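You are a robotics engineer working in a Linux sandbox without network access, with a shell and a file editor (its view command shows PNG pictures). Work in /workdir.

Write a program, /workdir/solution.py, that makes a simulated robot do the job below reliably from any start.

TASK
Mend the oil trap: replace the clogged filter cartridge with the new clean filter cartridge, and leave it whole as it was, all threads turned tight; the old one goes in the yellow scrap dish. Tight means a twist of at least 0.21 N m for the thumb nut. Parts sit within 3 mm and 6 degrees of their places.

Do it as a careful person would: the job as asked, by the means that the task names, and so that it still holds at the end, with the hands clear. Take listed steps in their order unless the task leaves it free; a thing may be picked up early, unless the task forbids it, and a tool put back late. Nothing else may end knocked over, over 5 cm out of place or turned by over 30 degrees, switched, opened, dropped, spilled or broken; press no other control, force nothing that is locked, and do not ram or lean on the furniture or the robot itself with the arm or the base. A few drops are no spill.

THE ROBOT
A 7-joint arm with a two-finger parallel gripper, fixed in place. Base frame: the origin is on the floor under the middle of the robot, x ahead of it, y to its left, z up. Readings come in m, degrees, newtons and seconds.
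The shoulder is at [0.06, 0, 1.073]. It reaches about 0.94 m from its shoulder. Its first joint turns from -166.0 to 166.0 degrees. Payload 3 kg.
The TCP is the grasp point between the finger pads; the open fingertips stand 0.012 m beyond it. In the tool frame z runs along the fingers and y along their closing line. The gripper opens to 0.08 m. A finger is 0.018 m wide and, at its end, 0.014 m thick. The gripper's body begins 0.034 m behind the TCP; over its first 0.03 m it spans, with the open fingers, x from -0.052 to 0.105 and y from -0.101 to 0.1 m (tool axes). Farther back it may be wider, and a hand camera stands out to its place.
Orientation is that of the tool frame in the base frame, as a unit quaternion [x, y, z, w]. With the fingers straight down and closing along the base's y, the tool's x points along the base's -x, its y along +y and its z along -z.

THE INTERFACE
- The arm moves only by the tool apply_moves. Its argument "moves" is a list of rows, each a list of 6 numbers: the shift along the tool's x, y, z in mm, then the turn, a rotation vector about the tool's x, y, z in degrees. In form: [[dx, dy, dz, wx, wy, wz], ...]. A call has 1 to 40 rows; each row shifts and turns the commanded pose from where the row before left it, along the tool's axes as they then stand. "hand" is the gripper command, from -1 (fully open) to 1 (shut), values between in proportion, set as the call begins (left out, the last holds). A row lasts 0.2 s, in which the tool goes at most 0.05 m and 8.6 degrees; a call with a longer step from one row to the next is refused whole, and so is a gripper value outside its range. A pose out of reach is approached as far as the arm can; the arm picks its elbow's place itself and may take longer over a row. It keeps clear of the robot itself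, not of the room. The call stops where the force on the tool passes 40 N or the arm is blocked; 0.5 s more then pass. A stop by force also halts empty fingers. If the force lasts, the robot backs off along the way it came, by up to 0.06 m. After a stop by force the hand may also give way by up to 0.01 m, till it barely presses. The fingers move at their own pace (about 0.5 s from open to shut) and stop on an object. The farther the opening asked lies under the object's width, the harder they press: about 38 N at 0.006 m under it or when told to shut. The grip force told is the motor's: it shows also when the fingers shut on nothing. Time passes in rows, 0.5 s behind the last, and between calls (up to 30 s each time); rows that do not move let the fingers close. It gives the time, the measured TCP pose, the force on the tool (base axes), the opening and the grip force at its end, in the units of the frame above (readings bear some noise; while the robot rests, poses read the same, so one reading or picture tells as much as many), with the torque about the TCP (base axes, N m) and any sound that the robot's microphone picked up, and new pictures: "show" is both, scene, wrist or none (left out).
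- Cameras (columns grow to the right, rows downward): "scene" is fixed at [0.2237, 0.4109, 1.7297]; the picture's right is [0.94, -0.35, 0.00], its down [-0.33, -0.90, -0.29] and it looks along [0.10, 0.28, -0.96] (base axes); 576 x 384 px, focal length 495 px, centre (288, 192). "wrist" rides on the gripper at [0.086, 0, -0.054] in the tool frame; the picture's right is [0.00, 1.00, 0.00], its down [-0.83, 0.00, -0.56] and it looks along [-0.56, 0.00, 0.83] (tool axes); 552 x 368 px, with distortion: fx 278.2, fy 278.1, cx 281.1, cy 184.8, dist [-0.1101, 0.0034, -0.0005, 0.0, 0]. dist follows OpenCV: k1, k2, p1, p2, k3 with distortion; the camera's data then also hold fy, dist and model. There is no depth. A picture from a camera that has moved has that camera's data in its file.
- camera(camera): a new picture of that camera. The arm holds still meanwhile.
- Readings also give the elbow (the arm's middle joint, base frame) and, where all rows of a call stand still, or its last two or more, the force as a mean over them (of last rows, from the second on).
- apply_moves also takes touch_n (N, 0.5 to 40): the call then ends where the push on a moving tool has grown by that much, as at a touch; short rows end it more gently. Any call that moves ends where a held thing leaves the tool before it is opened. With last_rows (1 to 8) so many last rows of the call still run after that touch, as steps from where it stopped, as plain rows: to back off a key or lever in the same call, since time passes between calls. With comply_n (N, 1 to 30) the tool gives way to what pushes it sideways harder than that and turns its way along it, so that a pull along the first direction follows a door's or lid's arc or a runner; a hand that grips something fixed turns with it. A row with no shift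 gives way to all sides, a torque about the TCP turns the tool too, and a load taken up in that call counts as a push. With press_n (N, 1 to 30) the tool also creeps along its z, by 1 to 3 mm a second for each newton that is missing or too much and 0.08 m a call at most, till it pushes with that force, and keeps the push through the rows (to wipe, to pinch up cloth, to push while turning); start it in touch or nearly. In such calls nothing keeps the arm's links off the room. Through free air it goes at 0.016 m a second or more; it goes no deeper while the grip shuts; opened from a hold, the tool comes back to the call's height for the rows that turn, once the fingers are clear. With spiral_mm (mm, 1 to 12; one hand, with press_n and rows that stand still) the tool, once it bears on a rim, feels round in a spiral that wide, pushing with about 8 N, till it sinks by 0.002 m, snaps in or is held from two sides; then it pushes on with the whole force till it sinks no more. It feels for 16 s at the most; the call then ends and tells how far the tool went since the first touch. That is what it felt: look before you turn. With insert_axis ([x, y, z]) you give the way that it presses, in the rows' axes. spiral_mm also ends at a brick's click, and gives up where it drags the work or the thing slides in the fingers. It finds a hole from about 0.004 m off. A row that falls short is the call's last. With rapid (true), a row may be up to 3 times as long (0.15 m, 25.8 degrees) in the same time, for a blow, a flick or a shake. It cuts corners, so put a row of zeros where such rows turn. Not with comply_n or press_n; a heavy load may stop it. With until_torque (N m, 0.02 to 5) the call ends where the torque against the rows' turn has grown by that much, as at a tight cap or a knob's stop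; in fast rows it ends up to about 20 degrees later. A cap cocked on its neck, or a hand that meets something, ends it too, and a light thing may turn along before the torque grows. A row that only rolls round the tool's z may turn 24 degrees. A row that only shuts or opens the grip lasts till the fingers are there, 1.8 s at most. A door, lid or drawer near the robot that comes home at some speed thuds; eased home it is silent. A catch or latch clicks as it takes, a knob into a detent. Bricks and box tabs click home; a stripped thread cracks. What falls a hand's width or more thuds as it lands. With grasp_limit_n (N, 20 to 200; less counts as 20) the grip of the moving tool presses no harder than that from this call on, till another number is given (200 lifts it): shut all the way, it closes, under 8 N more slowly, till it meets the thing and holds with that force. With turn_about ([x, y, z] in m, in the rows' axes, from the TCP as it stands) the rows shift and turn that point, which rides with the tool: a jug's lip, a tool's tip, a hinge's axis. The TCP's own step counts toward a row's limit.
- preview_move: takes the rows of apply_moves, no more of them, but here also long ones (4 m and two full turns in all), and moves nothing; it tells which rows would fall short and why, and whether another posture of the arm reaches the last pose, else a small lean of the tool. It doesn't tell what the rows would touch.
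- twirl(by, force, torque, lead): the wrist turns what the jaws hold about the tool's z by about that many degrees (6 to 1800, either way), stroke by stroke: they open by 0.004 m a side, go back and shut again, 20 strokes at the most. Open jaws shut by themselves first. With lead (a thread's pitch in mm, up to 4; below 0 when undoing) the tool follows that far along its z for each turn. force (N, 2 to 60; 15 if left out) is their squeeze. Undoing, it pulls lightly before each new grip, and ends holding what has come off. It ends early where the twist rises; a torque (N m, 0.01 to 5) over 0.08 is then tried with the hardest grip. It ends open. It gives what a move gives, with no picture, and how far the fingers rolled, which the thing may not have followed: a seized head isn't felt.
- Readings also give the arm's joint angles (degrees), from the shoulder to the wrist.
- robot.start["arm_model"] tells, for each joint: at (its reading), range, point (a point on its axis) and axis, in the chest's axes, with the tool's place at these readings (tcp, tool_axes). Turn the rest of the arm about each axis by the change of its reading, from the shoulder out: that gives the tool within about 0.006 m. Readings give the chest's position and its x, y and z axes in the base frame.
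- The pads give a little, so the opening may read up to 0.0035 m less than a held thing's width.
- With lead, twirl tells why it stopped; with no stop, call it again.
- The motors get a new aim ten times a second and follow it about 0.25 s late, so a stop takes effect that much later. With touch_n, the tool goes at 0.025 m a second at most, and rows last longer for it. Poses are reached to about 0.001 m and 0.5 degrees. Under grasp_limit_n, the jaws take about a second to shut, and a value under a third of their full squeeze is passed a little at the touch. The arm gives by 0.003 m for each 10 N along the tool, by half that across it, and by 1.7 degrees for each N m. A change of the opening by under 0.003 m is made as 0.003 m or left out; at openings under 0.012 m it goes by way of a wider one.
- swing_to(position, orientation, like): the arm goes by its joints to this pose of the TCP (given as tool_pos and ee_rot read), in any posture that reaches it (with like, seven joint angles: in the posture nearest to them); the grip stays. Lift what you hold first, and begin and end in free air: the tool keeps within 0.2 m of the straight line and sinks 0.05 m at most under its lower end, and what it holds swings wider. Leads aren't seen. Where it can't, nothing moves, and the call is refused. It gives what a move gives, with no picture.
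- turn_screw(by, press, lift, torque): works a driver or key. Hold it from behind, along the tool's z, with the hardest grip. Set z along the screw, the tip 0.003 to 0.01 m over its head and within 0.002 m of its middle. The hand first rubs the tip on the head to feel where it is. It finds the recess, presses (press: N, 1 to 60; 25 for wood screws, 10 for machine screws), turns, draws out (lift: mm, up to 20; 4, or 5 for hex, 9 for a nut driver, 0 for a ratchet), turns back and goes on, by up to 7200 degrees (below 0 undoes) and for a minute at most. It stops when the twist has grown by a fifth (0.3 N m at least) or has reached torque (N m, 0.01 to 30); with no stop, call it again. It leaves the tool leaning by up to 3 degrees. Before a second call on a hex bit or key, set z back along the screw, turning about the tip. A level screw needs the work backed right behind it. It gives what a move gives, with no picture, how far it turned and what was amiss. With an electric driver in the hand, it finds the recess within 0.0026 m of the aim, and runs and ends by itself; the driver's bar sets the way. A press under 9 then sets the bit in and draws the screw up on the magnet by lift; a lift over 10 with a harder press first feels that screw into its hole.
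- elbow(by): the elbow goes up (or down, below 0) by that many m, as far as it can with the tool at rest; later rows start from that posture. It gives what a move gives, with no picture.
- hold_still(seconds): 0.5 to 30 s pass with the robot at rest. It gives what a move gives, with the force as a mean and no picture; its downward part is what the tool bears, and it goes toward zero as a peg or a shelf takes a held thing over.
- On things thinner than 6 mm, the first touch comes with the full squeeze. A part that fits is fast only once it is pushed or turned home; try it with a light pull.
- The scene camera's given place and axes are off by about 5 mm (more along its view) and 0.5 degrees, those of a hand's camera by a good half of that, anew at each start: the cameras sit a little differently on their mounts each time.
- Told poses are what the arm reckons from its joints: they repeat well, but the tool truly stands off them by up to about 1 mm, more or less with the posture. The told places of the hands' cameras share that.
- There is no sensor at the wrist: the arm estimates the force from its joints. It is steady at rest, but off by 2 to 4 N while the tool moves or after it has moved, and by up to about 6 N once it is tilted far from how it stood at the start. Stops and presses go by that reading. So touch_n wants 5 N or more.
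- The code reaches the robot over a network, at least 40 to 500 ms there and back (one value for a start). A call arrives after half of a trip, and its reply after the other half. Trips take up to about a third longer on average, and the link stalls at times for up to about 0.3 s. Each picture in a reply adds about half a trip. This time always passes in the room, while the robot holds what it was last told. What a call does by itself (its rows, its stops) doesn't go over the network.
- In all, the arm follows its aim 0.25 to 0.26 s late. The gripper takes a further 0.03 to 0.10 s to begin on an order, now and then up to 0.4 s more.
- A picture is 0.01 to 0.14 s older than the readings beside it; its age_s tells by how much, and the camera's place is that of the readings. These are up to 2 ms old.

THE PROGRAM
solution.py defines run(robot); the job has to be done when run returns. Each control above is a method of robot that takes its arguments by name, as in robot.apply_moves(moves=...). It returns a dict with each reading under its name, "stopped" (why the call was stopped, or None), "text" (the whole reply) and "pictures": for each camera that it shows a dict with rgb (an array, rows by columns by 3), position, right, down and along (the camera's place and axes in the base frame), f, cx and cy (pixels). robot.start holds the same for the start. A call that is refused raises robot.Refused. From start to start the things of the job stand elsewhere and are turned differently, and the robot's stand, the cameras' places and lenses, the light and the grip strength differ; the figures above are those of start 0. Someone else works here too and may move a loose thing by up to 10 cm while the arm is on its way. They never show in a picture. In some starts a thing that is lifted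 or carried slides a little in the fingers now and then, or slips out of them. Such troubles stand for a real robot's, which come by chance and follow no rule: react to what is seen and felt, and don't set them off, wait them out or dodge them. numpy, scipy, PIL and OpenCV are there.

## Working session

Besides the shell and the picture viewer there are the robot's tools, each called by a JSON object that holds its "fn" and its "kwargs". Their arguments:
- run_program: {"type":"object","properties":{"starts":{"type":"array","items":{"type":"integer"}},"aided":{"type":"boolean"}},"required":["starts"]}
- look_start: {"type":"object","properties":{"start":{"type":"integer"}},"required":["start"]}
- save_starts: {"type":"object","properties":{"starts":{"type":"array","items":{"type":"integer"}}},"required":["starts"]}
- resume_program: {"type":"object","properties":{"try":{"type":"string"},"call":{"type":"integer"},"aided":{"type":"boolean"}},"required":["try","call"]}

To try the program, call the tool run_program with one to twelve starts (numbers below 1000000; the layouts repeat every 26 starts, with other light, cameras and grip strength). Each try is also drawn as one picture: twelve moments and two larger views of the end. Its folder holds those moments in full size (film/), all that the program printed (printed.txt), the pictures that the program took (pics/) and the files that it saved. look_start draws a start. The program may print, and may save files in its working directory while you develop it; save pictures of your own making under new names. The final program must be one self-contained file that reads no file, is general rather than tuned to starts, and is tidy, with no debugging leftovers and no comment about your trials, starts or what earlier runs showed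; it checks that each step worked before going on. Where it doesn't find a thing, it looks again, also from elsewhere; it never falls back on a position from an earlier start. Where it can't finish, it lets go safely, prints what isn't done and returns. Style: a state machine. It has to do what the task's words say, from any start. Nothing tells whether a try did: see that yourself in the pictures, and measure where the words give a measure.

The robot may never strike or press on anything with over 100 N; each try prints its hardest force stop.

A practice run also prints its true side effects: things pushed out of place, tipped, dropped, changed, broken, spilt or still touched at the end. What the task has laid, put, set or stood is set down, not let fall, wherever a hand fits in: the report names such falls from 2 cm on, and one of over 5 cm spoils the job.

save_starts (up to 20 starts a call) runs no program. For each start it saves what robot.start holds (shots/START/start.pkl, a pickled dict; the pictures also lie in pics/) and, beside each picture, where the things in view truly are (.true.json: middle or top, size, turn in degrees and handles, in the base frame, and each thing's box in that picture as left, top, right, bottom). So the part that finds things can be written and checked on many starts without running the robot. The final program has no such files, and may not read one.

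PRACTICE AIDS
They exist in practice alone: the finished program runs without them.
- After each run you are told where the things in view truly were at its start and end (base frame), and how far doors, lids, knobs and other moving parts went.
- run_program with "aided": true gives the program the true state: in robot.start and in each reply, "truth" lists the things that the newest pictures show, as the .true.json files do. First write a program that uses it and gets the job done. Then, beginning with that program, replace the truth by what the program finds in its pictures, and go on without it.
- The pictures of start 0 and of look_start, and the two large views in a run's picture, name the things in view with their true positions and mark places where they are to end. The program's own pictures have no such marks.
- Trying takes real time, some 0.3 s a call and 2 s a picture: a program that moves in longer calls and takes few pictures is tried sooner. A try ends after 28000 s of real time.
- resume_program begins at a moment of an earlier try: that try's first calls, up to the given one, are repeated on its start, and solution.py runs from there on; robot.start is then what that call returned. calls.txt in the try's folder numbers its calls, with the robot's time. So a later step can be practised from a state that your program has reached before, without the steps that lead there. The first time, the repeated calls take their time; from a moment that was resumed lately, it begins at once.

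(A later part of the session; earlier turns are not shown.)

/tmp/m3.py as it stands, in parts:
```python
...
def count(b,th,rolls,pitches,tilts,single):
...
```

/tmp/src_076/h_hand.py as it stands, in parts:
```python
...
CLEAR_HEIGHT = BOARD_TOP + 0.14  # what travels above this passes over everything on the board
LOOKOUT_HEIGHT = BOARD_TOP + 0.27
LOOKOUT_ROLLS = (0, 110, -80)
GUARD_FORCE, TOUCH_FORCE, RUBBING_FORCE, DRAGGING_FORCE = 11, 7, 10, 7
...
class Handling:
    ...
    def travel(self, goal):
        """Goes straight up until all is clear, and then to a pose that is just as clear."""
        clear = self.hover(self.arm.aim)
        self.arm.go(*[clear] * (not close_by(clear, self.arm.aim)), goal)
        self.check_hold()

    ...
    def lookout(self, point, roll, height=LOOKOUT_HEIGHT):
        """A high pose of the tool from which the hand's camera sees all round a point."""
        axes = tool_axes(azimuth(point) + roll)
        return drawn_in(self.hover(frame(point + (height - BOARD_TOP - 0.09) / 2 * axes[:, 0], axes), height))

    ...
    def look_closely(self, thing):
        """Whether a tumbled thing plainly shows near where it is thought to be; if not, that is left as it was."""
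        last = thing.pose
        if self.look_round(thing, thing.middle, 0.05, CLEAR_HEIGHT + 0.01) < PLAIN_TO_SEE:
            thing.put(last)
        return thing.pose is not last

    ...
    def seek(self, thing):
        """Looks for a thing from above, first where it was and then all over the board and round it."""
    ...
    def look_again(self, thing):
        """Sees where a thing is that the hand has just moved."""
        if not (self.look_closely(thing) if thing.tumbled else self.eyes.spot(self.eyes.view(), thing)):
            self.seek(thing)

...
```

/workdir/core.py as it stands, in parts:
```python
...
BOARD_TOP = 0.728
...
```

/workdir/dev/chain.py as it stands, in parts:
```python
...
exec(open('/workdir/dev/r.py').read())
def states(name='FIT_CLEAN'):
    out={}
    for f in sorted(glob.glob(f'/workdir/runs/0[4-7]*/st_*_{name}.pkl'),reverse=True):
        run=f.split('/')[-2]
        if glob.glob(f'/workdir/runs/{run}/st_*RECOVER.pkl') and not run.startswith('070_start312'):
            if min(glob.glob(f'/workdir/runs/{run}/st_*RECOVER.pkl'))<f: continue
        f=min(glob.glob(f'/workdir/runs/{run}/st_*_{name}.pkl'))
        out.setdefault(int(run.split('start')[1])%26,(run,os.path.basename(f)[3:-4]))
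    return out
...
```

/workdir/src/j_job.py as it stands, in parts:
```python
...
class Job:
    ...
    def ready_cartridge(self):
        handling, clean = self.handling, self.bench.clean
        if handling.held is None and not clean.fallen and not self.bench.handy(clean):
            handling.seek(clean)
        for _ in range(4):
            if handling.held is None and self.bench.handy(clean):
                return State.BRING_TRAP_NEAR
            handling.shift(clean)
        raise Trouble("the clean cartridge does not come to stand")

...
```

```bash
cd /workdir && (timeout 570 python3 dev/chain3.py 0 4 > /tmp/o1 2>&1 &  timeout 570 python3 dev/chain3.py 1 4 >/tmp/o2 2>&1; wait); cat /tmp/o1 /tmp/o2 | awk '{print $2,$3,$4,$5,$6,$7}' | sort -n
```

```text
0 0>0>0>0>0>0>sssss ok 16s  
0 90>0>0>0>0>0>0>sssss ok 23s  
1 0>0>0>0>0>sssss ok 14s  
1 0>0>0>0>0>sssss ok 17s  
2 0>0>0>0>0>0>sssss ok 14s  
2 0>0>0>0>0>0>sssss ok 15s  
2 0>0>0>0>0>0>sssss ok 15s  
2 0>0>0>0>0>0>sssss ok 16s  
3 0>0>0>0>0>sssss ok 15s  
3 0>0>0>0>0>sssss ok 15s  
3 0>0>0>0>0>sssss ok 16s  
4 0>T>0>0>0>0>0>sssssT> ok 16s  
4 0>T>0>0>0>0>0>sssssT> ok 16s  
5 T>0>0>0>0>0>sssssT> ok 13s  
6 0>0>0>0>0>sssss ok 16s  
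7 0>0>0>0>0>0>sssss ok 17s  
7 0>0>0>0>0>0>sssss ok 17s  
8 0>0>0>0>0>sssss ok 15s  
9 T>0>0>0>0>0>sssssT> ok 13s  
10 T>0>0>0>0>0>sssssT> ok 14s  
11 0>0>0>0>0>0>sssss ok 16s  
11 0>0>0>0>0>0>sssss ok 17s  
11 FAIL READY_CARTRIDGE R 7s 
12 0>0>0>0>0>sssss ok 14s  
12 0>0>0>0>0>sssss ok 15s  
13 0>0>0>0>0>sssss ok 12s  
13 0>0>0>0>0>sssss ok 13s  
13 0>0>0>0>0>sssss ok 14s  
14 T>0>0>0>0>0>sssssT> ok 12s  
14 T>0>0>0>0>0>sssssT> ok 12s  
14 T>0>0>0>0>0>sssssT> ok 12s  
15 0>0>0>0>0>sssss ok 14s  
15 0>0>0>0>0>sssss ok 14s  
16 0>0>0>0>0>sssss ok 13s  
16 0>0>0>0>0>sssss ok 13s  
16 0>0>0>0>0>sssss ok 13s  
17 T>0>0>0>0>0>sssssT> ok 12s  
17 T>0>0>0>0>0>sssssT> ok 12s  
18 0>0>0>0>0>0>sssss ok 15s  
18 0>0>0>0>0>0>sssss ok 15s  
19 0>0>0>0>0>0>sssss ok 15s  
19 0>0>0>0>0>0>sssss ok 15s  
19 0>0>0>0>0>0>sssss ok 16s  
20 T>0>0>0>0>0>sssssT> ok 14s  
20 T>0>0>0>0>0>sssssT> ok 14s  
20 T>0>0>0>0>0>sssssT> ok 15s  
20 T>0>0>0>0>0>sssssT> ok 15s  
21 0>0>0>0>0>sssss ok 15s  
21 0>0>0>0>0>sssss ok 15s  
21 0>0>0>0>0>sssss ok 20s  
22 0>0>0>0>0>0>sssss ok 14s  
22 0>0>0>0>0>0>sssss ok 14s  
22 0>0>0>0>0>0>sssss ok 15s  
23 0>0>0>0>0>sssss ok 13s  
23 0>0>0>0>0>sssss ok 15s  
24 0>0>0>0>0>sssss ok 12s  
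24 0>0>0>0>0>sssss ok 12s  
24 0>0>0>0>0>sssss ok 13s  
24 0>0>0>0>0>sssss ok 13s  
24 0>0>0>0>0>sssss ok 14s  
25 0>0>0>0>0>sssss ok 14s  
25 0>0>0>0>0>sssss ok 14s  
25 0>0>0>0>0>sssss ok 14s  
```

```bash
cd /workdir && sed "s#^def states(#WRIST=Shape([Solid(0,0.001,radius=0.001)])\ndef states(#" dev/chain.py > /tmp/chain_old.py && (timeout 570 python3 dev/chain.py clean 6 0 2 4 7 9 11 14 17 19 22 24 > /tmp/o1 2>&1 &  timeout 570 python3 /tmp/chain_old.py clean 6 0 2 4 7 9 11 14 17 19 22 24 >/tmp/o2 2>&1; wait); cat /tmp/o1; echo; cat /tmp/o2
```

```text
0 074_start442 90>0>ok 90>0>ok X 90>0>ok 90>0>ok 90>0>ok 46s
2 074_start418 0>ok 0>ok 90>0>ok 90>0>ok 14>ok 0>ok 15s
4 074_start420 90>0>ok 90>0>ok 0>ok 0>ok 0>ok 0>ok 16s
7 070_start33 90>0>ok 90>0>ok 90>14>ok 90>0>ok 90>0>ok 14>ok 99s
9 041_start35 R 0>ok 90>0>ok 90>0>ok 90>0>ok 90>0>ok 22s
11 061_start349 90>0>ok 0>ok 0>ok 90>0>ok 90>0>ok 90>0>ok 71s
14 070_start300 R 90>0>ok 90>0>ok 0>ok R 90>0>ok 18s
17 061_start355 14>ok 90>0>ok 0>ok 0>ok 0>ok 0>ok 30s
19 070_start331 90>0>ok 90>0>ok 90>0>ok 0>ok 90>0>ok 90>0>ok 37s
22 063_start360 90>0>ok 90>0>ok 90>0>ok 90>0>ok 90>0>ok 90>0>ok 37s
24 070_start388 90>0>ok 90>0>ok 0>ok 90>0>ok 0>ok 90>0>ok 27s
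{'ok': 62, 'X': 1, 'R': 3}

0 074_start442 90>0>ok 90>0>ok X 90>0>ok 90>0>ok 90>0>ok 45s
2 074_start418 0>ok 0>ok 90>0>ok 90>0>ok 14>ok 0>ok 15s
4 074_start420 90>0>ok 90>0>ok 0>ok 0>ok 0>ok 0>ok 16s
7 070_start33 90>0>ok 90>0>ok 90>14>ok 90>0>ok 90>0>ok 14>ok 100s
9 041_start35 R 0>ok 90>0>ok 90>0>ok 90>0>ok 90>0>ok 22s
11 061_start349 90>0>ok 0>ok 0>ok 90>0>ok 90>0>ok 90>0>ok 70s
14 070_start300 R 90>0>ok 90>0>ok 0>ok R 90>0>ok 18s
17 061_start355 14>ok 90>0>ok 0>ok 0>ok 0>ok 0>ok 30s
19 070_start331 90>0>ok 90>0>ok 90>0>ok 0>ok 90>0>ok 90>0>ok 37s
22 063_start360 90>0>ok 90>0>ok 90>0>ok 90>0>ok 90>0>ok 90>0>ok 36s
24 070_start388 90>0>ok 90>0>ok 0>ok 90>0>ok 0>ok 90>0>ok 27s
{'ok': 62, 'X': 1, 'R': 3}
```

```bash
cd /workdir && python3 - <<'E'
def sub(f,a,b):
    s=open(f).read(); assert s.count(a)==1,(f,a); open(f,'w').write(s.replace(a,b))
sub('src/j_job.py','''            handling.seek(clean)
''','''            handling.travel(handling.lookout(clean.middle, 0, CLOSE_HEIGHT))
            handling.look_again(clean)
''')
sub('src/h_hand.py','''LOOKOUT_HEIGHT = BOARD_TOP + 0.27
''','''CLOSE_HEIGHT, LOOKOUT_HEIGHT = BOARD_TOP + 0.15, BOARD_TOP + 0.27  # of the fingertips, for a close or a wide look
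''')
sub('src/h_hand.py','0.05, CLEAR_HEIGHT + 0.01)','0.05, CLOSE_HEIGHT)')
E
python3 dev/mk.py stop=BRING_TRAP_NEAR
```

```text
2436 lines
```

{"fn": "run_program", "kwargs": {"starts": [505,401,0,26,52,48,4,7,18,2], "aided": true}}

```text
start 505: the program ran to its end; ended at 68 s after 27 calls; force stops 0; side effects: none; picture: runs/078_start505/film.png
truly, at the start (base frame, m): oil trap base middle [0.457, 0.556, 0.787], turned -21.0 degrees; clean filter cartridge middle [0.708, 0.581, 0.753], turned -162.0 degrees; trap bowl middle [0.457, 0.556, 0.788], turned -21.0 degrees; clamp bar middle [0.457, 0.556, 0.827], turned -21.0 degrees; thumb nut middle [0.405, 0.576, 0.84], turned -21.0 degrees; thumb nut middle [0.509, 0.536, 0.84], turned -21.0 degrees; clogged filter cartridge middle [0.457, 0.556, 0.78], turned -21.0 degrees; yellow scrap dish top [0.27, 0.685, 0.732], turned 0.0 degrees
truly, at the end (base frame, m): oil trap base middle [0.457, 0.556, 0.787], turned -21.0 degrees; clean filter cartridge middle [0.589, 0.484, 0.753], turned -101.0 degrees; trap bowl middle [0.457, 0.556, 0.788], turned -21.0 degrees; clamp bar middle [0.457, 0.556, 0.827], turned -21.0 degrees; thumb nut middle [0.405, 0.576, 0.84], turned -21.0 degrees; thumb nut middle [0.509, 0.536, 0.84], turned -21.0 degrees; clogged filter cartridge middle [0.457, 0.556, 0.78], turned -21.0 degrees; yellow scrap dish top [0.27, 0.685, 0.732], turned 0.0 degrees; parts board middle [0.46, 0.605, 0.727], turned 0.0 degrees; yellow toner plug middle [0.784, 0.642, 0.726], turned -180.0 degrees; purple toner plug middle [0.827, 0.642, 0.726], turned -180.0 degrees; yellow toner plug middle [0.805, 0.702, 0.726], turned -180.0 degrees; red toner plug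 middle [0.869, 0.642, 0.726], turned -180.0 degrees; purple toner plug middle [0.848, 0.702, 0.726], turned -180.0 degrees; orange toner plug middle [0.912, 0.642, 0.726], turned -180.0 degrees; red toner plug middle [0.89, 0.702, 0.726], turned -180.0 degrees
calls 27 sim 68s real 107s cpu 22s

start 401: the program ran to its end; ended at 66 s after 27 calls; force stops 0; side effects: none; picture: runs/078_start401/film.png
truly, at the start (base frame, m): oil trap base middle [0.457, 0.556, 0.787], turned -21.0 degrees; clean filter cartridge middle [0.708, 0.581, 0.753], turned -162.0 degrees; trap bowl middle [0.457, 0.556, 0.788], turned -21.0 degrees; clamp bar middle [0.457, 0.556, 0.827], turned -21.0 degrees; thumb nut middle [0.405, 0.576, 0.84], turned -21.0 degrees; thumb nut middle [0.509, 0.536, 0.84], turned -21.0 degrees; clogged filter cartridge middle [0.457, 0.556, 0.78], turned -21.0 degrees; yellow scrap dish top [0.27, 0.685, 0.732], turned 0.0 degrees; purple face towel middle [0.024, 0.7, 0.743], its own corners [[-0.054, 0.628, 0.728], [0.103, 0.622, 0.739], [0.095, 0.764, 0.753], [-0.032, 0.716, 0.763]], 29% lying open; white towel dish middle [0.025, 0.7, 0.74], turned 0.0 degrees
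truly, at the end (base frame, m): oil trap base middle [0.457, 0.556, 0.787], turned -21.0 degrees; clean filter cartridge middle [0.589, 0.481, 0.753], turned -101.0 degrees; trap bowl middle [0.457, 0.556, 0.788], turned -21.0 degrees; clamp bar middle [0.457, 0.556, 0.827], turned -21.0 degrees; thumb nut middle [0.405, 0.576, 0.84], turned -21.0 degrees; thumb nut middle [0.509, 0.536, 0.84], turned -21.0 degrees; clogged filter cartridge middle [0.457, 0.556, 0.78], turned -21.0 degrees; yellow scrap dish top [0.27, 0.685, 0.732], turned 0.0 degrees; parts board middle [0.46, 0.605, 0.727], turned 0.0 degrees; yellow toner plug middle [0.784, 0.642, 0.726], turned -180.0 degrees; purple toner plug middle [0.827, 0.642, 0.726], turned -180.0 degrees; yellow toner plug middle [0.805, 0.702, 0.726], turned -180.0 degrees; red toner plug middle [0.869, 0.642, 0.726], turned -180.0 degrees; purple toner plug middle [0.848, 0.702, 0.726], turned -180.0 degrees; orange toner plug middle [0.912, 0.642, 0.726], turned -180.0 degrees; red toner plug middle [0.89, 0.702, 0.726], turned -180.0 degrees
calls 27 sim 66s real 111s cpu 21s

start 0: the program ran to its end; ended at 112 s after 43 calls; force stops 0; side effects: none; picture: runs/078_start0/film.png
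truly, at the start (base frame, m): oil trap base middle [0.326, 0.672, 0.787], turned 18.0 degrees; clean filter cartridge middle [0.593, 0.614, 0.739], turned 86.0 degrees; trap bowl middle [0.326, 0.672, 0.788], turned 18.0 degrees; clamp bar middle [0.326, 0.672, 0.827], turned 18.0 degrees; thumb nut middle [0.273, 0.654, 0.84], turned 18.0 degrees; thumb nut middle [0.379, 0.689, 0.84], turned 18.0 degrees; clogged filter cartridge middle [0.326, 0.672, 0.78], turned 18.0 degrees; yellow scrap dish top [0.12, 0.785, 0.732], turned 0.0 degrees
truly, at the end (base frame, m): oil trap base middle [0.326, 0.672, 0.787], turned 18.0 degrees; clean filter cartridge middle [0.419, 0.586, 0.753], turned -55.0 degrees; trap bowl middle [0.326, 0.672, 0.788], turned 18.0 degrees; clamp bar middle [0.326, 0.672, 0.827], turned 18.0 degrees; thumb nut middle [0.273, 0.654, 0.84], turned 18.0 degrees; thumb nut middle [0.379, 0.689, 0.84], turned 18.0 degrees; clogged filter cartridge middle [0.326, 0.672, 0.78], turned 18.0 degrees; yellow scrap dish top [0.12, 0.785, 0.732], turned 0.0 degrees; parts board middle [0.31, 0.705, 0.727], turned 0.0 degrees; yellow toner plug middle [0.634, 0.742, 0.726], turned -180.0 degrees; purple toner plug middle [0.677, 0.742, 0.726], turned -180.0 degrees; yellow toner plug middle [0.656, 0.802, 0.726], turned 180.0 degrees; red toner plug middle [0.719, 0.742, 0.726], turned -180.0 degrees; purple toner plug middle [0.698, 0.802, 0.726], turned 180.0 degrees; scrap dish middle [0.12, 0.785, 0.74], turned 0.0 degrees; orange toner plug middle [0.762, 0.742, 0.726], turned -180.0 degrees
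calls 43 sim 112s real 170s cpu 29s

start 26: the program ran to its end; ended at 117 s after 43 calls; force stops 0; side effects: none; picture: runs/078_start26/film.png
truly, at the start (base frame, m): oil trap base middle [0.325, 0.672, 0.787], turned 18.0 degrees; clean filter cartridge middle [0.593, 0.615, 0.739], turned 86.0 degrees; trap bowl middle [0.325, 0.672, 0.788], turned 18.0 degrees; clamp bar middle [0.325, 0.672, 0.827], turned 18.0 degrees; thumb nut middle [0.272, 0.654, 0.84], turned 18.0 degrees; thumb nut middle [0.379, 0.69, 0.84], turned 18.0 degrees; clogged filter cartridge middle [0.325, 0.672, 0.78], turned 18.0 degrees; yellow scrap dish top [0.12, 0.785, 0.732], turned 0.0 degrees
truly, at the end (base frame, m): oil trap base middle [0.325, 0.672, 0.787], turned 18.0 degrees; clean filter cartridge middle [0.164, 0.655, 0.753], turned 177.0 degrees; trap bowl middle [0.325, 0.672, 0.788], turned 18.0 degrees; clamp bar middle [0.325, 0.672, 0.827], turned 18.0 degrees; thumb nut middle [0.272, 0.654, 0.84], turned 18.0 degrees; thumb nut middle [0.379, 0.69, 0.84], turned 18.0 degrees; clogged filter cartridge middle [0.325, 0.672, 0.78], turned 18.0 degrees; yellow scrap dish top [0.12, 0.785, 0.732], turned 0.0 degrees; scrap dish middle [0.12, 0.785, 0.74], turned 0.0 degrees; parts board middle [0.31, 0.705, 0.727], turned 0.0 degrees; purple face towel middle [-0.126, 0.8, 0.743], its own corners [[-0.204, 0.728, 0.728], [-0.047, 0.722, 0.739], [-0.055, 0.864, 0.753], [-0.182, 0.816, 0.763]], 29% lying open; white towel dish middle [-0.125, 0.8, 0.74], turned 0.0 degrees; oil trap leaflet middle [0.357, 1.018, 0.853], turned -13.0 degrees
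calls 43 sim 117s real 177s cpu 32s

start 52: the program ran to its end; ended at 115 s after 43 calls; force stops 0; side effects: none; picture: runs/078_start52/film.png
truly, at the start (base frame, m): oil trap base middle [0.325, 0.672, 0.787], turned 18.0 degrees; clean filter cartridge middle [0.593, 0.615, 0.739], turned 86.0 degrees; trap bowl middle [0.325, 0.672, 0.788], turned 18.0 degrees; clamp bar middle [0.325, 0.672, 0.827], turned 18.0 degrees; thumb nut middle [0.272, 0.654, 0.84], turned 18.0 degrees; thumb nut middle [0.379, 0.69, 0.84], turned 18.0 degrees; clogged filter cartridge middle [0.325, 0.672, 0.78], turned 18.0 degrees; yellow scrap dish top [0.12, 0.785, 0.732], turned 0.0 degrees
truly, at the end (base frame, m): oil trap base middle [0.325, 0.672, 0.787], turned 18.0 degrees; clean filter cartridge middle [0.17, 0.655, 0.753], turned 178.0 degrees; trap bowl middle [0.325, 0.672, 0.788], turned 18.0 degrees; clamp bar middle [0.325, 0.672, 0.827], turned 18.0 degrees; thumb nut middle [0.272, 0.654, 0.84], turned 18.0 degrees; thumb nut middle [0.379, 0.69, 0.84], turned 18.0 degrees; clogged filter cartridge middle [0.325, 0.672, 0.78], turned 18.0 degrees; yellow scrap dish top [0.12, 0.785, 0.732], turned 0.0 degrees; scrap dish middle [0.12, 0.785, 0.74], turned 0.0 degrees; parts board middle [0.31, 0.705, 0.727], turned 0.0 degrees; purple face towel middle [-0.126, 0.8, 0.743], its own corners [[-0.204, 0.728, 0.728], [-0.047, 0.722, 0.739], [-0.055, 0.864, 0.753], [-0.182, 0.816, 0.763]], 29% lying open; white towel dish middle [-0.125, 0.8, 0.74], turned 0.0 degrees; oil trap leaflet middle [0.357, 1.018, 0.853], turned -13.0 degrees
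calls 43 sim 115s real 178s cpu 33s

start 48: the program ran to its end; ended at 78 s after 28 calls; force stops 0; side effects: none; picture: runs/078_start48/film.png
truly, at the start (base frame, m): oil trap base middle [0.42, 0.642, 0.787], turned -5.0 degrees; clean filter cartridge middle [0.612, 0.68, 0.753], turned -132.0 degrees; trap bowl middle [0.42, 0.642, 0.788], turned -5.0 degrees; clamp bar middle [0.419, 0.642, 0.827], turned -5.0 degrees; thumb nut middle [0.364, 0.647, 0.84], turned -5.0 degrees; thumb nut middle [0.475, 0.636, 0.84], turned -5.0 degrees; clogged filter cartridge middle [0.42, 0.642, 0.78], turned -5.0 degrees; yellow scrap dish top [0.332, 0.759, 0.732], turned -90.0 degrees
truly, at the end (base frame, m): oil trap base middle [0.419, 0.642, 0.787], turned -5.0 degrees; clean filter cartridge middle [0.213, 0.548, 0.753], turned -139.0 degrees; trap bowl middle [0.419, 0.642, 0.788], turned -5.0 degrees; clamp bar middle [0.419, 0.642, 0.827], turned -5.0 degrees; thumb nut middle [0.364, 0.647, 0.84], turned -5.0 degrees; thumb nut middle [0.475, 0.636, 0.84], turned -5.0 degrees; clogged filter cartridge middle [0.419, 0.642, 0.78], turned -5.0 degrees; yellow scrap dish top [0.332, 0.759, 0.732], turned -90.0 degrees; scrap dish middle [0.332, 0.759, 0.74], turned -90.0 degrees; parts board middle [0.434, 0.67, 0.727], turned 0.0 degrees; purple face towel middle [-0.026, 0.75, 0.743], its own corners [[-0.104, 0.678, 0.728], [0.053, 0.672, 0.739], [0.045, 0.814, 0.753], [-0.082, 0.766, 0.763]], 29% lying open; white towel dish middle [-0.025, 0.75, 0.74], turned 0.0 degrees; oil trap leaflet middle [0.327, 0.973, 0.853], turned 3.0 degrees
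calls 28 sim 78s real 132s cpu 20s

start 4: the program ran to its end; ended at 68 s after 29 calls; force stops 0; side effects: none; picture: runs/078_start4/film.png
truly, at the start (base frame, m): oil trap base middle [0.354, 0.747, 0.787], turned 49.0 degrees; clean filter cartridge middle [0.544, 0.683, 0.753], turned -111.0 degrees; trap bowl middle [0.354, 0.747, 0.788], turned 49.0 degrees; clamp bar middle [0.354, 0.747, 0.827], turned 49.0 degrees; thumb nut middle [0.317, 0.705, 0.84], turned 49.0 degrees; thumb nut middle [0.391, 0.789, 0.84], turned 49.0 degrees; clogged filter cartridge middle [0.354, 0.747, 0.78], turned 49.0 degrees; yellow scrap dish top [0.141, 0.796, 0.732], turned -3.0 degrees; parts board middle [0.327, 0.707, 0.727], turned -3.0 degrees
truly, at the end (base frame, m): oil trap base middle [0.354, 0.747, 0.787], turned 49.0 degrees; clean filter cartridge middle [0.447, 0.575, 0.753], turned -109.0 degrees; trap bowl middle [0.354, 0.747, 0.788], turned 49.0 degrees; clamp bar middle [0.354, 0.747, 0.827], turned 49.0 degrees; thumb nut middle [0.317, 0.705, 0.84], turned 49.0 degrees; thumb nut middle [0.391, 0.789, 0.84], turned 49.0 degrees; clogged filter cartridge middle [0.354, 0.747, 0.78], turned 49.0 degrees; yellow scrap dish top [0.141, 0.796, 0.732], turned -3.0 degrees; parts board middle [0.327, 0.707, 0.727], turned -3.0 degrees; yellow toner plug middle [0.634, 0.742, 0.726], turned -180.0 degrees; purple toner plug middle [0.677, 0.742, 0.726], turned -180.0 degrees; yellow toner plug middle [0.655, 0.802, 0.726], turned -180.0 degrees; red toner plug middle [0.719, 0.742, 0.726], turned -180.0 degrees; purple toner plug middle [0.698, 0.802, 0.726], turned -180.0 degrees; orange toner plug middle [0.762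, 0.742, 0.726], turned -180.0 degrees; red toner plug middle [0.74, 0.802, 0.726], turned -180.0 degrees
calls 29 sim 68s real 108s cpu 21s

start 7: the program ran to its end; ended at 65 s after 28 calls; force stops 0; side effects: none; picture: runs/078_start7/film.png
truly, at the start (base frame, m): oil trap base middle [0.365, 0.655, 0.787], turned 5.0 degrees; clean filter cartridge middle [0.527, 0.696, 0.753], turned 139.0 degrees; trap bowl middle [0.365, 0.655, 0.788], turned 5.0 degrees; clamp bar middle [0.365, 0.655, 0.827], turned 5.0 degrees; thumb nut middle [0.309, 0.65, 0.84], turned 5.0 degrees; thumb nut middle [0.42, 0.66, 0.84], turned 5.0 degrees; clogged filter cartridge middle [0.365, 0.655, 0.78], turned 5.0 degrees; yellow scrap dish top [0.16, 0.773, 0.732], turned 3.0 degrees
truly, at the end (base frame, m): oil trap base middle [0.365, 0.655, 0.787], turned 5.0 degrees; clean filter cartridge middle [0.484, 0.579, 0.753], turned 177.0 degrees; trap bowl middle [0.365, 0.655, 0.788], turned 5.0 degrees; clamp bar middle [0.365, 0.655, 0.827], turned 5.0 degrees; thumb nut middle [0.309, 0.65, 0.84], turned 5.0 degrees; thumb nut middle [0.42, 0.66, 0.84], turned 5.0 degrees; clogged filter cartridge middle [0.365, 0.655, 0.78], turned 5.0 degrees; yellow scrap dish top [0.16, 0.773, 0.732], turned 3.0 degrees; parts board middle [0.353, 0.702, 0.727], turned 3.0 degrees; yellow toner plug middle [0.684, 0.742, 0.726], turned -180.0 degrees; purple toner plug middle [0.727, 0.742, 0.726], turned -180.0 degrees; yellow toner plug middle [0.705, 0.802, 0.726], turned -180.0 degrees; red toner plug middle [0.769, 0.742, 0.726], turned -180.0 degrees; purple toner plug middle [0.748, 0.802, 0.726], turned -180.0 degrees; orange toner plug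 middle [0.812, 0.742, 0.726], turned -180.0 degrees; scrap dish middle [0.16, 0.773, 0.74], turned 3.0 degrees
calls 28 sim 64s real 111s cpu 20s

start 18: the program ran to its end; ended at 71 s after 30 calls; force stops 0; side effects: none; picture: runs/078_start18/film.png
truly, at the start (base frame, m): oil trap base middle [0.241, 0.7, 0.787], turned -29.0 degrees; clean filter cartridge middle [0.485, 0.679, 0.753], turned -95.0 degrees; trap bowl middle [0.241, 0.7, 0.788], turned -29.0 degrees; clamp bar middle [0.241, 0.7, 0.827], turned -29.0 degrees; thumb nut middle [0.192, 0.728, 0.84], turned -29.0 degrees; thumb nut middle [0.29, 0.673, 0.84], turned -29.0 degrees; clogged filter cartridge middle [0.241, 0.7, 0.78], turned -29.0 degrees; yellow scrap dish top [0.069, 0.846, 0.732], turned -2.0 degrees
truly, at the end (base frame, m): oil trap base middle [0.241, 0.7, 0.787], turned -29.0 degrees; clean filter cartridge middle [0.376, 0.627, 0.753], turned -89.0 degrees; trap bowl middle [0.241, 0.7, 0.788], turned -29.0 degrees; clamp bar middle [0.241, 0.7, 0.827], turned -29.0 degrees; thumb nut middle [0.192, 0.728, 0.84], turned -29.0 degrees; thumb nut middle [0.29, 0.673, 0.84], turned -29.0 degrees; clogged filter cartridge middle [0.241, 0.7, 0.78], turned -29.0 degrees; yellow scrap dish top [0.069, 0.846, 0.732], turned -2.0 degrees; parts board middle [0.256, 0.759, 0.727], turned -2.0 degrees; yellow toner plug middle [0.584, 0.792, 0.726], turned -180.0 degrees; purple toner plug middle [0.627, 0.792, 0.726], turned -180.0 degrees; yellow toner plug middle [0.606, 0.852, 0.726], turned 180.0 degrees; red toner plug middle [0.669, 0.792, 0.726], turned -180.0 degrees; purple toner plug middle [0.648, 0.852, 0.726], turned 180.0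 degrees; scrap dish middle [0.069, 0.846, 0.74], turned -2.0 degrees; orange toner plug middle [0.712, 0.792, 0.726], turned -180.0 degrees
calls 30 sim 70s real 120s cpu 19s

start 2: the program ran to its end; ended at 72 s after 28 calls; force stops 0; side effects: none; picture: runs/078_start2/film.png
truly, at the start (base frame, m): oil trap base middle [0.321, 0.637, 0.787], turned -12.0 degrees; clean filter cartridge middle [0.505, 0.746, 0.753], turned 67.0 degrees; trap bowl middle [0.321, 0.637, 0.788], turned -12.0 degrees; clamp bar middle [0.321, 0.637, 0.827], turned -12.0 degrees; thumb nut middle [0.266, 0.648, 0.84], turned -12.0 degrees; thumb nut middle [0.376, 0.625, 0.84], turned -12.0 degrees; clogged filter cartridge middle [0.321, 0.637, 0.78], turned -12.0 degrees; yellow scrap dish top [0.179, 0.787, 0.732], turned 0.0 degrees
truly, at the end (base frame, m): oil trap base middle [0.321, 0.637, 0.787], turned -12.0 degrees; clean filter cartridge middle [0.474, 0.587, 0.753], turned 102.0 degrees; trap bowl middle [0.321, 0.637, 0.788], turned -12.0 degrees; clamp bar middle [0.321, 0.637, 0.827], turned -12.0 degrees; thumb nut middle [0.266, 0.648, 0.84], turned -12.0 degrees; thumb nut middle [0.376, 0.625, 0.84], turned -12.0 degrees; clogged filter cartridge middle [0.321, 0.637, 0.78], turned -12.0 degrees; yellow scrap dish top [0.179, 0.787, 0.732], turned 0.0 degrees; parts board middle [0.369, 0.707, 0.727], turned 0.0 degrees; yellow toner plug middle [0.684, 0.742, 0.726], turned -180.0 degrees; purple toner plug middle [0.727, 0.742, 0.726], turned -180.0 degrees; yellow toner plug middle [0.705, 0.802, 0.726], turned -180.0 degrees; red toner plug middle [0.769, 0.742, 0.726], turned -180.0 degrees; purple toner plug middle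 [0.748, 0.802, 0.726], turned -180.0 degrees; scrap dish middle [0.179, 0.787, 0.74], turned 0.0 degrees; orange toner plug middle [0.812, 0.742, 0.726], turned -180.0 degrees
calls 28 sim 71s real 116s cpu 19s
```

```bash
cd /workdir && grep -c -E "leant|blocked" runs/078*/log.txt; for r in runs/078*; do grep -A4 -m1 "===== READY" $r/log.txt | grep spot | cut -c1-130; done; W=200 dev/lg 078_start48 12 24 all | cut -c1-200; python3 dev/mk.py final && awk 'length>120{print FILENAME": "FNR}' solution.py; python3 -m pyflakes solution.py 2>&1 | head; grep -n -i -E "truth|pickle|open\(|debug|start [0-9]|trial|Dev\b" solution.py; cat src/i_nuts.py
```

```text
runs/078_start0/log.txt:0
runs/078_start18/log.txt:0
runs/078_start2/log.txt:0
runs/078_start26/log.txt:0
runs/078_start4/log.txt:0
runs/078_start401/log.txt:0
runs/078_start48/log.txt:0
runs/078_start505/log.txt:0
runs/078_start52/log.txt:0
runs/078_start7/log.txt:0
[14 37] spot clean cartridge 0.85 [0.78, 0.85] err [-0.6  0.2 -0.1] tilt 90.0/90 (0.6s)
[16 43] spot clean cartridge 1.10 [1.1] err [-1.2  0.  -0. ] tilt 0.0/0 (0.0s)
[14 41] spot clean cartridge 1.25 [1.25] err [-0.5 -0.5 -0. ] tilt 0.0/0 (0.0s)
[14 37] spot clean cartridge 0.77 [0.42, 0.77, 0.73] err [-0.8  0.6 -0.1] tilt 90.0/90 (2.5s)
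[14 39] spot clean cartridge 1.10 [1.1] err [ 0.7 -0.8  0. ] tilt 0.0/0 (0.0s)
[13 38] spot clean cartridge 1.14 [1.14] err [-0.4 -0.8 -0. ] tilt 0.0/0 (0.0s)
[13 40] spot clean cartridge 1.30 [1.3] err [ 0.4 -0.1 -0. ] tilt 0.0/0 (0.0s)
[13 39] spot clean cartridge 1.10 [1.1] err [ 0.6  0.5 -0. ] tilt 0.0/0 (0.1s)
[13 38] spot clean cartridge 0.85 [0.78, 0.85, 0.77] err [-0.2 -0.4 -0.1] tilt 90.0/90 (2.2s)
[14 37] spot clean cartridge 1.30 [1.3] err [ 1.1 -0.8  0. ] tilt 0.0/0 (0.0s)
[12 40] . apply 24 [ 84.7 -33.5 9.7 -0.1 -0.1 185.1] {} -> [561.5 615.9 888.8] F [-0.4, 0.0, 0.6] w 0.0799
[13 40] spot clean cartridge 1.30 [1.3] err [ 0.4 -0.1 -0. ]
[14 42] . apply 1 [0. 0. 0. 0. 0. 0.] {'hand': -0.3, gl: 200} -> [561.2 616.1 888.8] F [-0.4, -0.3, 0.2] w 0.0519
[15 44] . apply 6 [-78.6 3.9 15.6 1.7 -39.9 4.4] {} -> [612. 680.5 897.6] F [0.0, -0.1, 0.6] w 0.0519
[16 44] spot clean cartridge 1.44 [1.44] err [ 0.2 0.1 -0. ]
[17 46] . apply 1 [ 0.1 -0.1 -0.1 0.1 -0.1 0.2] {} -> [612. 679.9 897.2] F [-0.6, 0.4, 1.3] w 0.0519
[18 52] . apply 27 [82.3 0. 98.4 -0.1 -0.1 -0. ] {'touch_n': 11} -> [611.4 679.5 767.5] F [-1.3, 1.2, 1.0] w 0.0519
[20 54] . apply 1 [0. 0. 0. 0. 0. 0.] {'hand': 1.0, gl: 25} -> [611.5 679.6 767.7] F [-1.3, 1.0, 0.9] w 0.0379
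[20 54] clasp clean cartridge w 0.0379 err [ 0.2 0.3 -0. ] tool-err [-0.3 0.1 0.2] local [24.7 0. 31.1]
[21 62] . apply 18 [ 202.9 172.6 -351.4 4.4 0.1 5.3] {} -> [215. 547.6 906.4] F [-0.8, 1.1, -0.7] w 0.0379
[22 63] . apply 1 [-0.8 0.8 -1. 0.1 -0. 0.1] {} -> [213.6 548.1 907.7] F [-0.9, 1.2, -0.3] w 0.0379
[23 63] see_held clean cartridge None [1.15, 1.08, 1.08] err [0.9 0.1 0.3] tilt 0.5/0 tool-err [-0.8 -0.5 0.3] local [24.2 -0.1 31.2]
[24 64] . apply 1 [ 0.3 -0.2 -0.2 0. -0.5 0.1] {} -> [213.7 548.3 908.6] F [-0.7, 1.5, 0.0] w 0.0379
2313 lines
python3.13: No module named pyflakes


# ------------------------------------------------------------------ the nuts

STROKE_ROLLS = (-75, 165)  # a stroke turns the hand from one of these rolls to the other
STROKE = STROKE_ROLLS[1] - STROKE_ROLLS[0]
# N m, all above the 0.21 asked for. Where the fingers slip on a tight nut, the next one is tried.
TIGHTENING_TORQUES = (0.3, 0.3, 0.3, 0.27, 0.24, 0.24, 0.225, 0.225)
TORQUE_LIMIT = 0.5  # spares the thread


def height_of(nut):
    """How far above its seat a nut is on its stud."""
    return (nut.local - nut.seat)[2, 3]


class Threads:
    """Turns the thumb nuts stroke by stroke, and follows their height with the hand's camera."""

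    def __init__(self, handling):
        self.handling = handling
        self.arm, self.bench, self.eyes = handling.arm, handling.bench, handling.eyes
        self.seats_gauged = set()
        self.centred = True  # whether the last stroke ran true

    def reach_round(self, nut, roll):
        self.handling.reach_round(nut, lambda: [self.bench.grip(nut, azimuth(nut.middle) + roll, 0)])

    def swing(self, nut, roll):
        """Opens the fingers and turns them round the nut."""
        self.arm.fingers(nut.width + 0.012, then=self.arm.rolling(roll - self.arm.roll))

    def gauge(self, nut, rolls):
        """Measures a nut from both ends of a stroke, and centres the fingers on it."""
        looks = []
        for roll in rolls:
            self.swing(nut, roll)
            view = self.eyes.view()
            looks.append((view, self.eyes.blockers(view, nut)))
        pose = self.eyes.gauge(looks, nut)
        if pose is None:
            raise Trouble(f"the {nut.name} does not show on its stud")
        shift = (pose - nut.pose)[:3, 3]
        self.bench.trap.put(frame(shift * (1, 1, 0)) @ self.bench.trap.pose)
        nut.local = raised(nut.local, shift[2])
        if nut.name not in self.seats_gauged:
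            self.seats_gauged.add(nut.name)
            nut.seat = nut.local
        self.arm.go(self.bench.grip(nut, heading_of(self.arm.aim), 0))

    def stroke(self, nut, degrees, press=0.0):
        """Grips the nut and turns it, anticlockwise from above, along its thread."""
        rise, push = degrees / 360 * THREAD_PITCH, [[0.0, 0.0, 1000 * press, 0.0, 0.0, 0.0]] * bool(press)
        free = self.arm.fingers(0, then=push + self.arm.rolling(degrees, rise) + list(np.negative(push).tolist()))
        if not free or not self.handling.grasps(nut):
            self.handling.release(nut)
            raise Trouble(f"the {nut.name} does not turn")
        nut.local = raised(nut.local, rise)
        self.centred = length((self.arm.pose - self.arm.aim)[:2, 3]) < 0.002

    def comes_off(self, nut):
        """Grips the nut and pulls lightly; if it follows, it is in the hand."""
        self.arm.fingers(0)
        start, gripping = self.arm.aim, self.arm.pose
        self.arm.send(rows_between(start, raised(start, 0.003), 0.002))
        if (self.arm.pose - gripping)[2, 3] > 0.0022 and self.handling.grasps(nut):
            nut.holder, nut.local, nut.fallen_at = self.arm, inverse(gripping) @ nut.pose, None
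            return True
        self.arm.send(rows_between(self.arm.aim, start, 0.002))
        return False

    def undo(self, nut):
        """Turns a nut off its stud and ends with it in the hand."""
        self.reach_round(nut, STROKE_ROLLS[1])
        for count in range(18):
            if count % 3 and self.centred:
                self.swing(nut, STROKE_ROLLS[0])
            else:
                self.gauge(nut, STROKE_ROLLS[::-1])
            if height_of(nut) > THREAD_LENGTH - THREAD_PITCH / 4 and self.comes_off(nut):
                return
            self.stroke(nut, STROKE)
        self.handling.release(nut)
        raise Trouble(f"the {nut.name} does not come off its thread")

    def run_down(self, nut, height):
        """Turns a nut down its stud to a height above its seat; it is pressed until the thread has taken."""
        self.reach_round(nut, STROKE_ROLLS[0])
        taken = False
        for count in range(24):
            if count % 3 and self.centred and taken:
                self.swing(nut, STROKE_ROLLS[1])
            else:
                self.gauge(nut, STROKE_ROLLS)
                taken = height_of(nut) < THREAD_LENGTH - THREAD_PITCH / 2
            degrees = (height_of(nut) - height) / THREAD_PITCH * 360
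            if degrees > 20:
                self.stroke(nut, -min(degrees, STROKE), 0.0 if taken else 0.0015)
            if degrees <= STROKE:
                return self.handling.release(nut)
        self.handling.release(nut)
        raise Trouble(f"the {nut.name} does not go down its thread")

    def twirl(self, nut, torque):
        """Turns a nut on by half a turn at most; tells whether it is down and the wrist has felt the torque."""
        self.reach_round(nut, STROKE_ROLLS[0])
        self.gauge(nut, STROKE_ROLLS)
        reply = self.arm.robot.twirl(by=180, lead=1000 * THREAD_PITCH, torque=torque, force=15)
        self.arm.note(reply)
        self.handling.withdraw()
        self.swing(nut, np.clip(self.arm.roll, *STROKE_ROLLS))
        return "rose to the torque" in reply["text"] and height_of(nut) < 2 * THREAD_PITCH

    def tighten(self, nut):
        if not any(self.twirl(nut, torque) for torque in TIGHTENING_TORQUES):
            raise Trouble(f"the {nut.name} has not come tight")
        nut.local = nut.seat

    def nip_up(self, nut):
        """The wrist feels the torque only roughly, so a tight nut is turned on until the fingers slip over it."""
        self.twirl(nut, TORQUE_LIMIT)
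        nut.local = nut.seat
```

```bash
cd /workdir && cp solution.py /tmp/solution_079.py && cp -r src /tmp/src_079 && md5sum solution.py
```

```text
5b887a6fd987d4c3df508be06c66581c  solution.py
```

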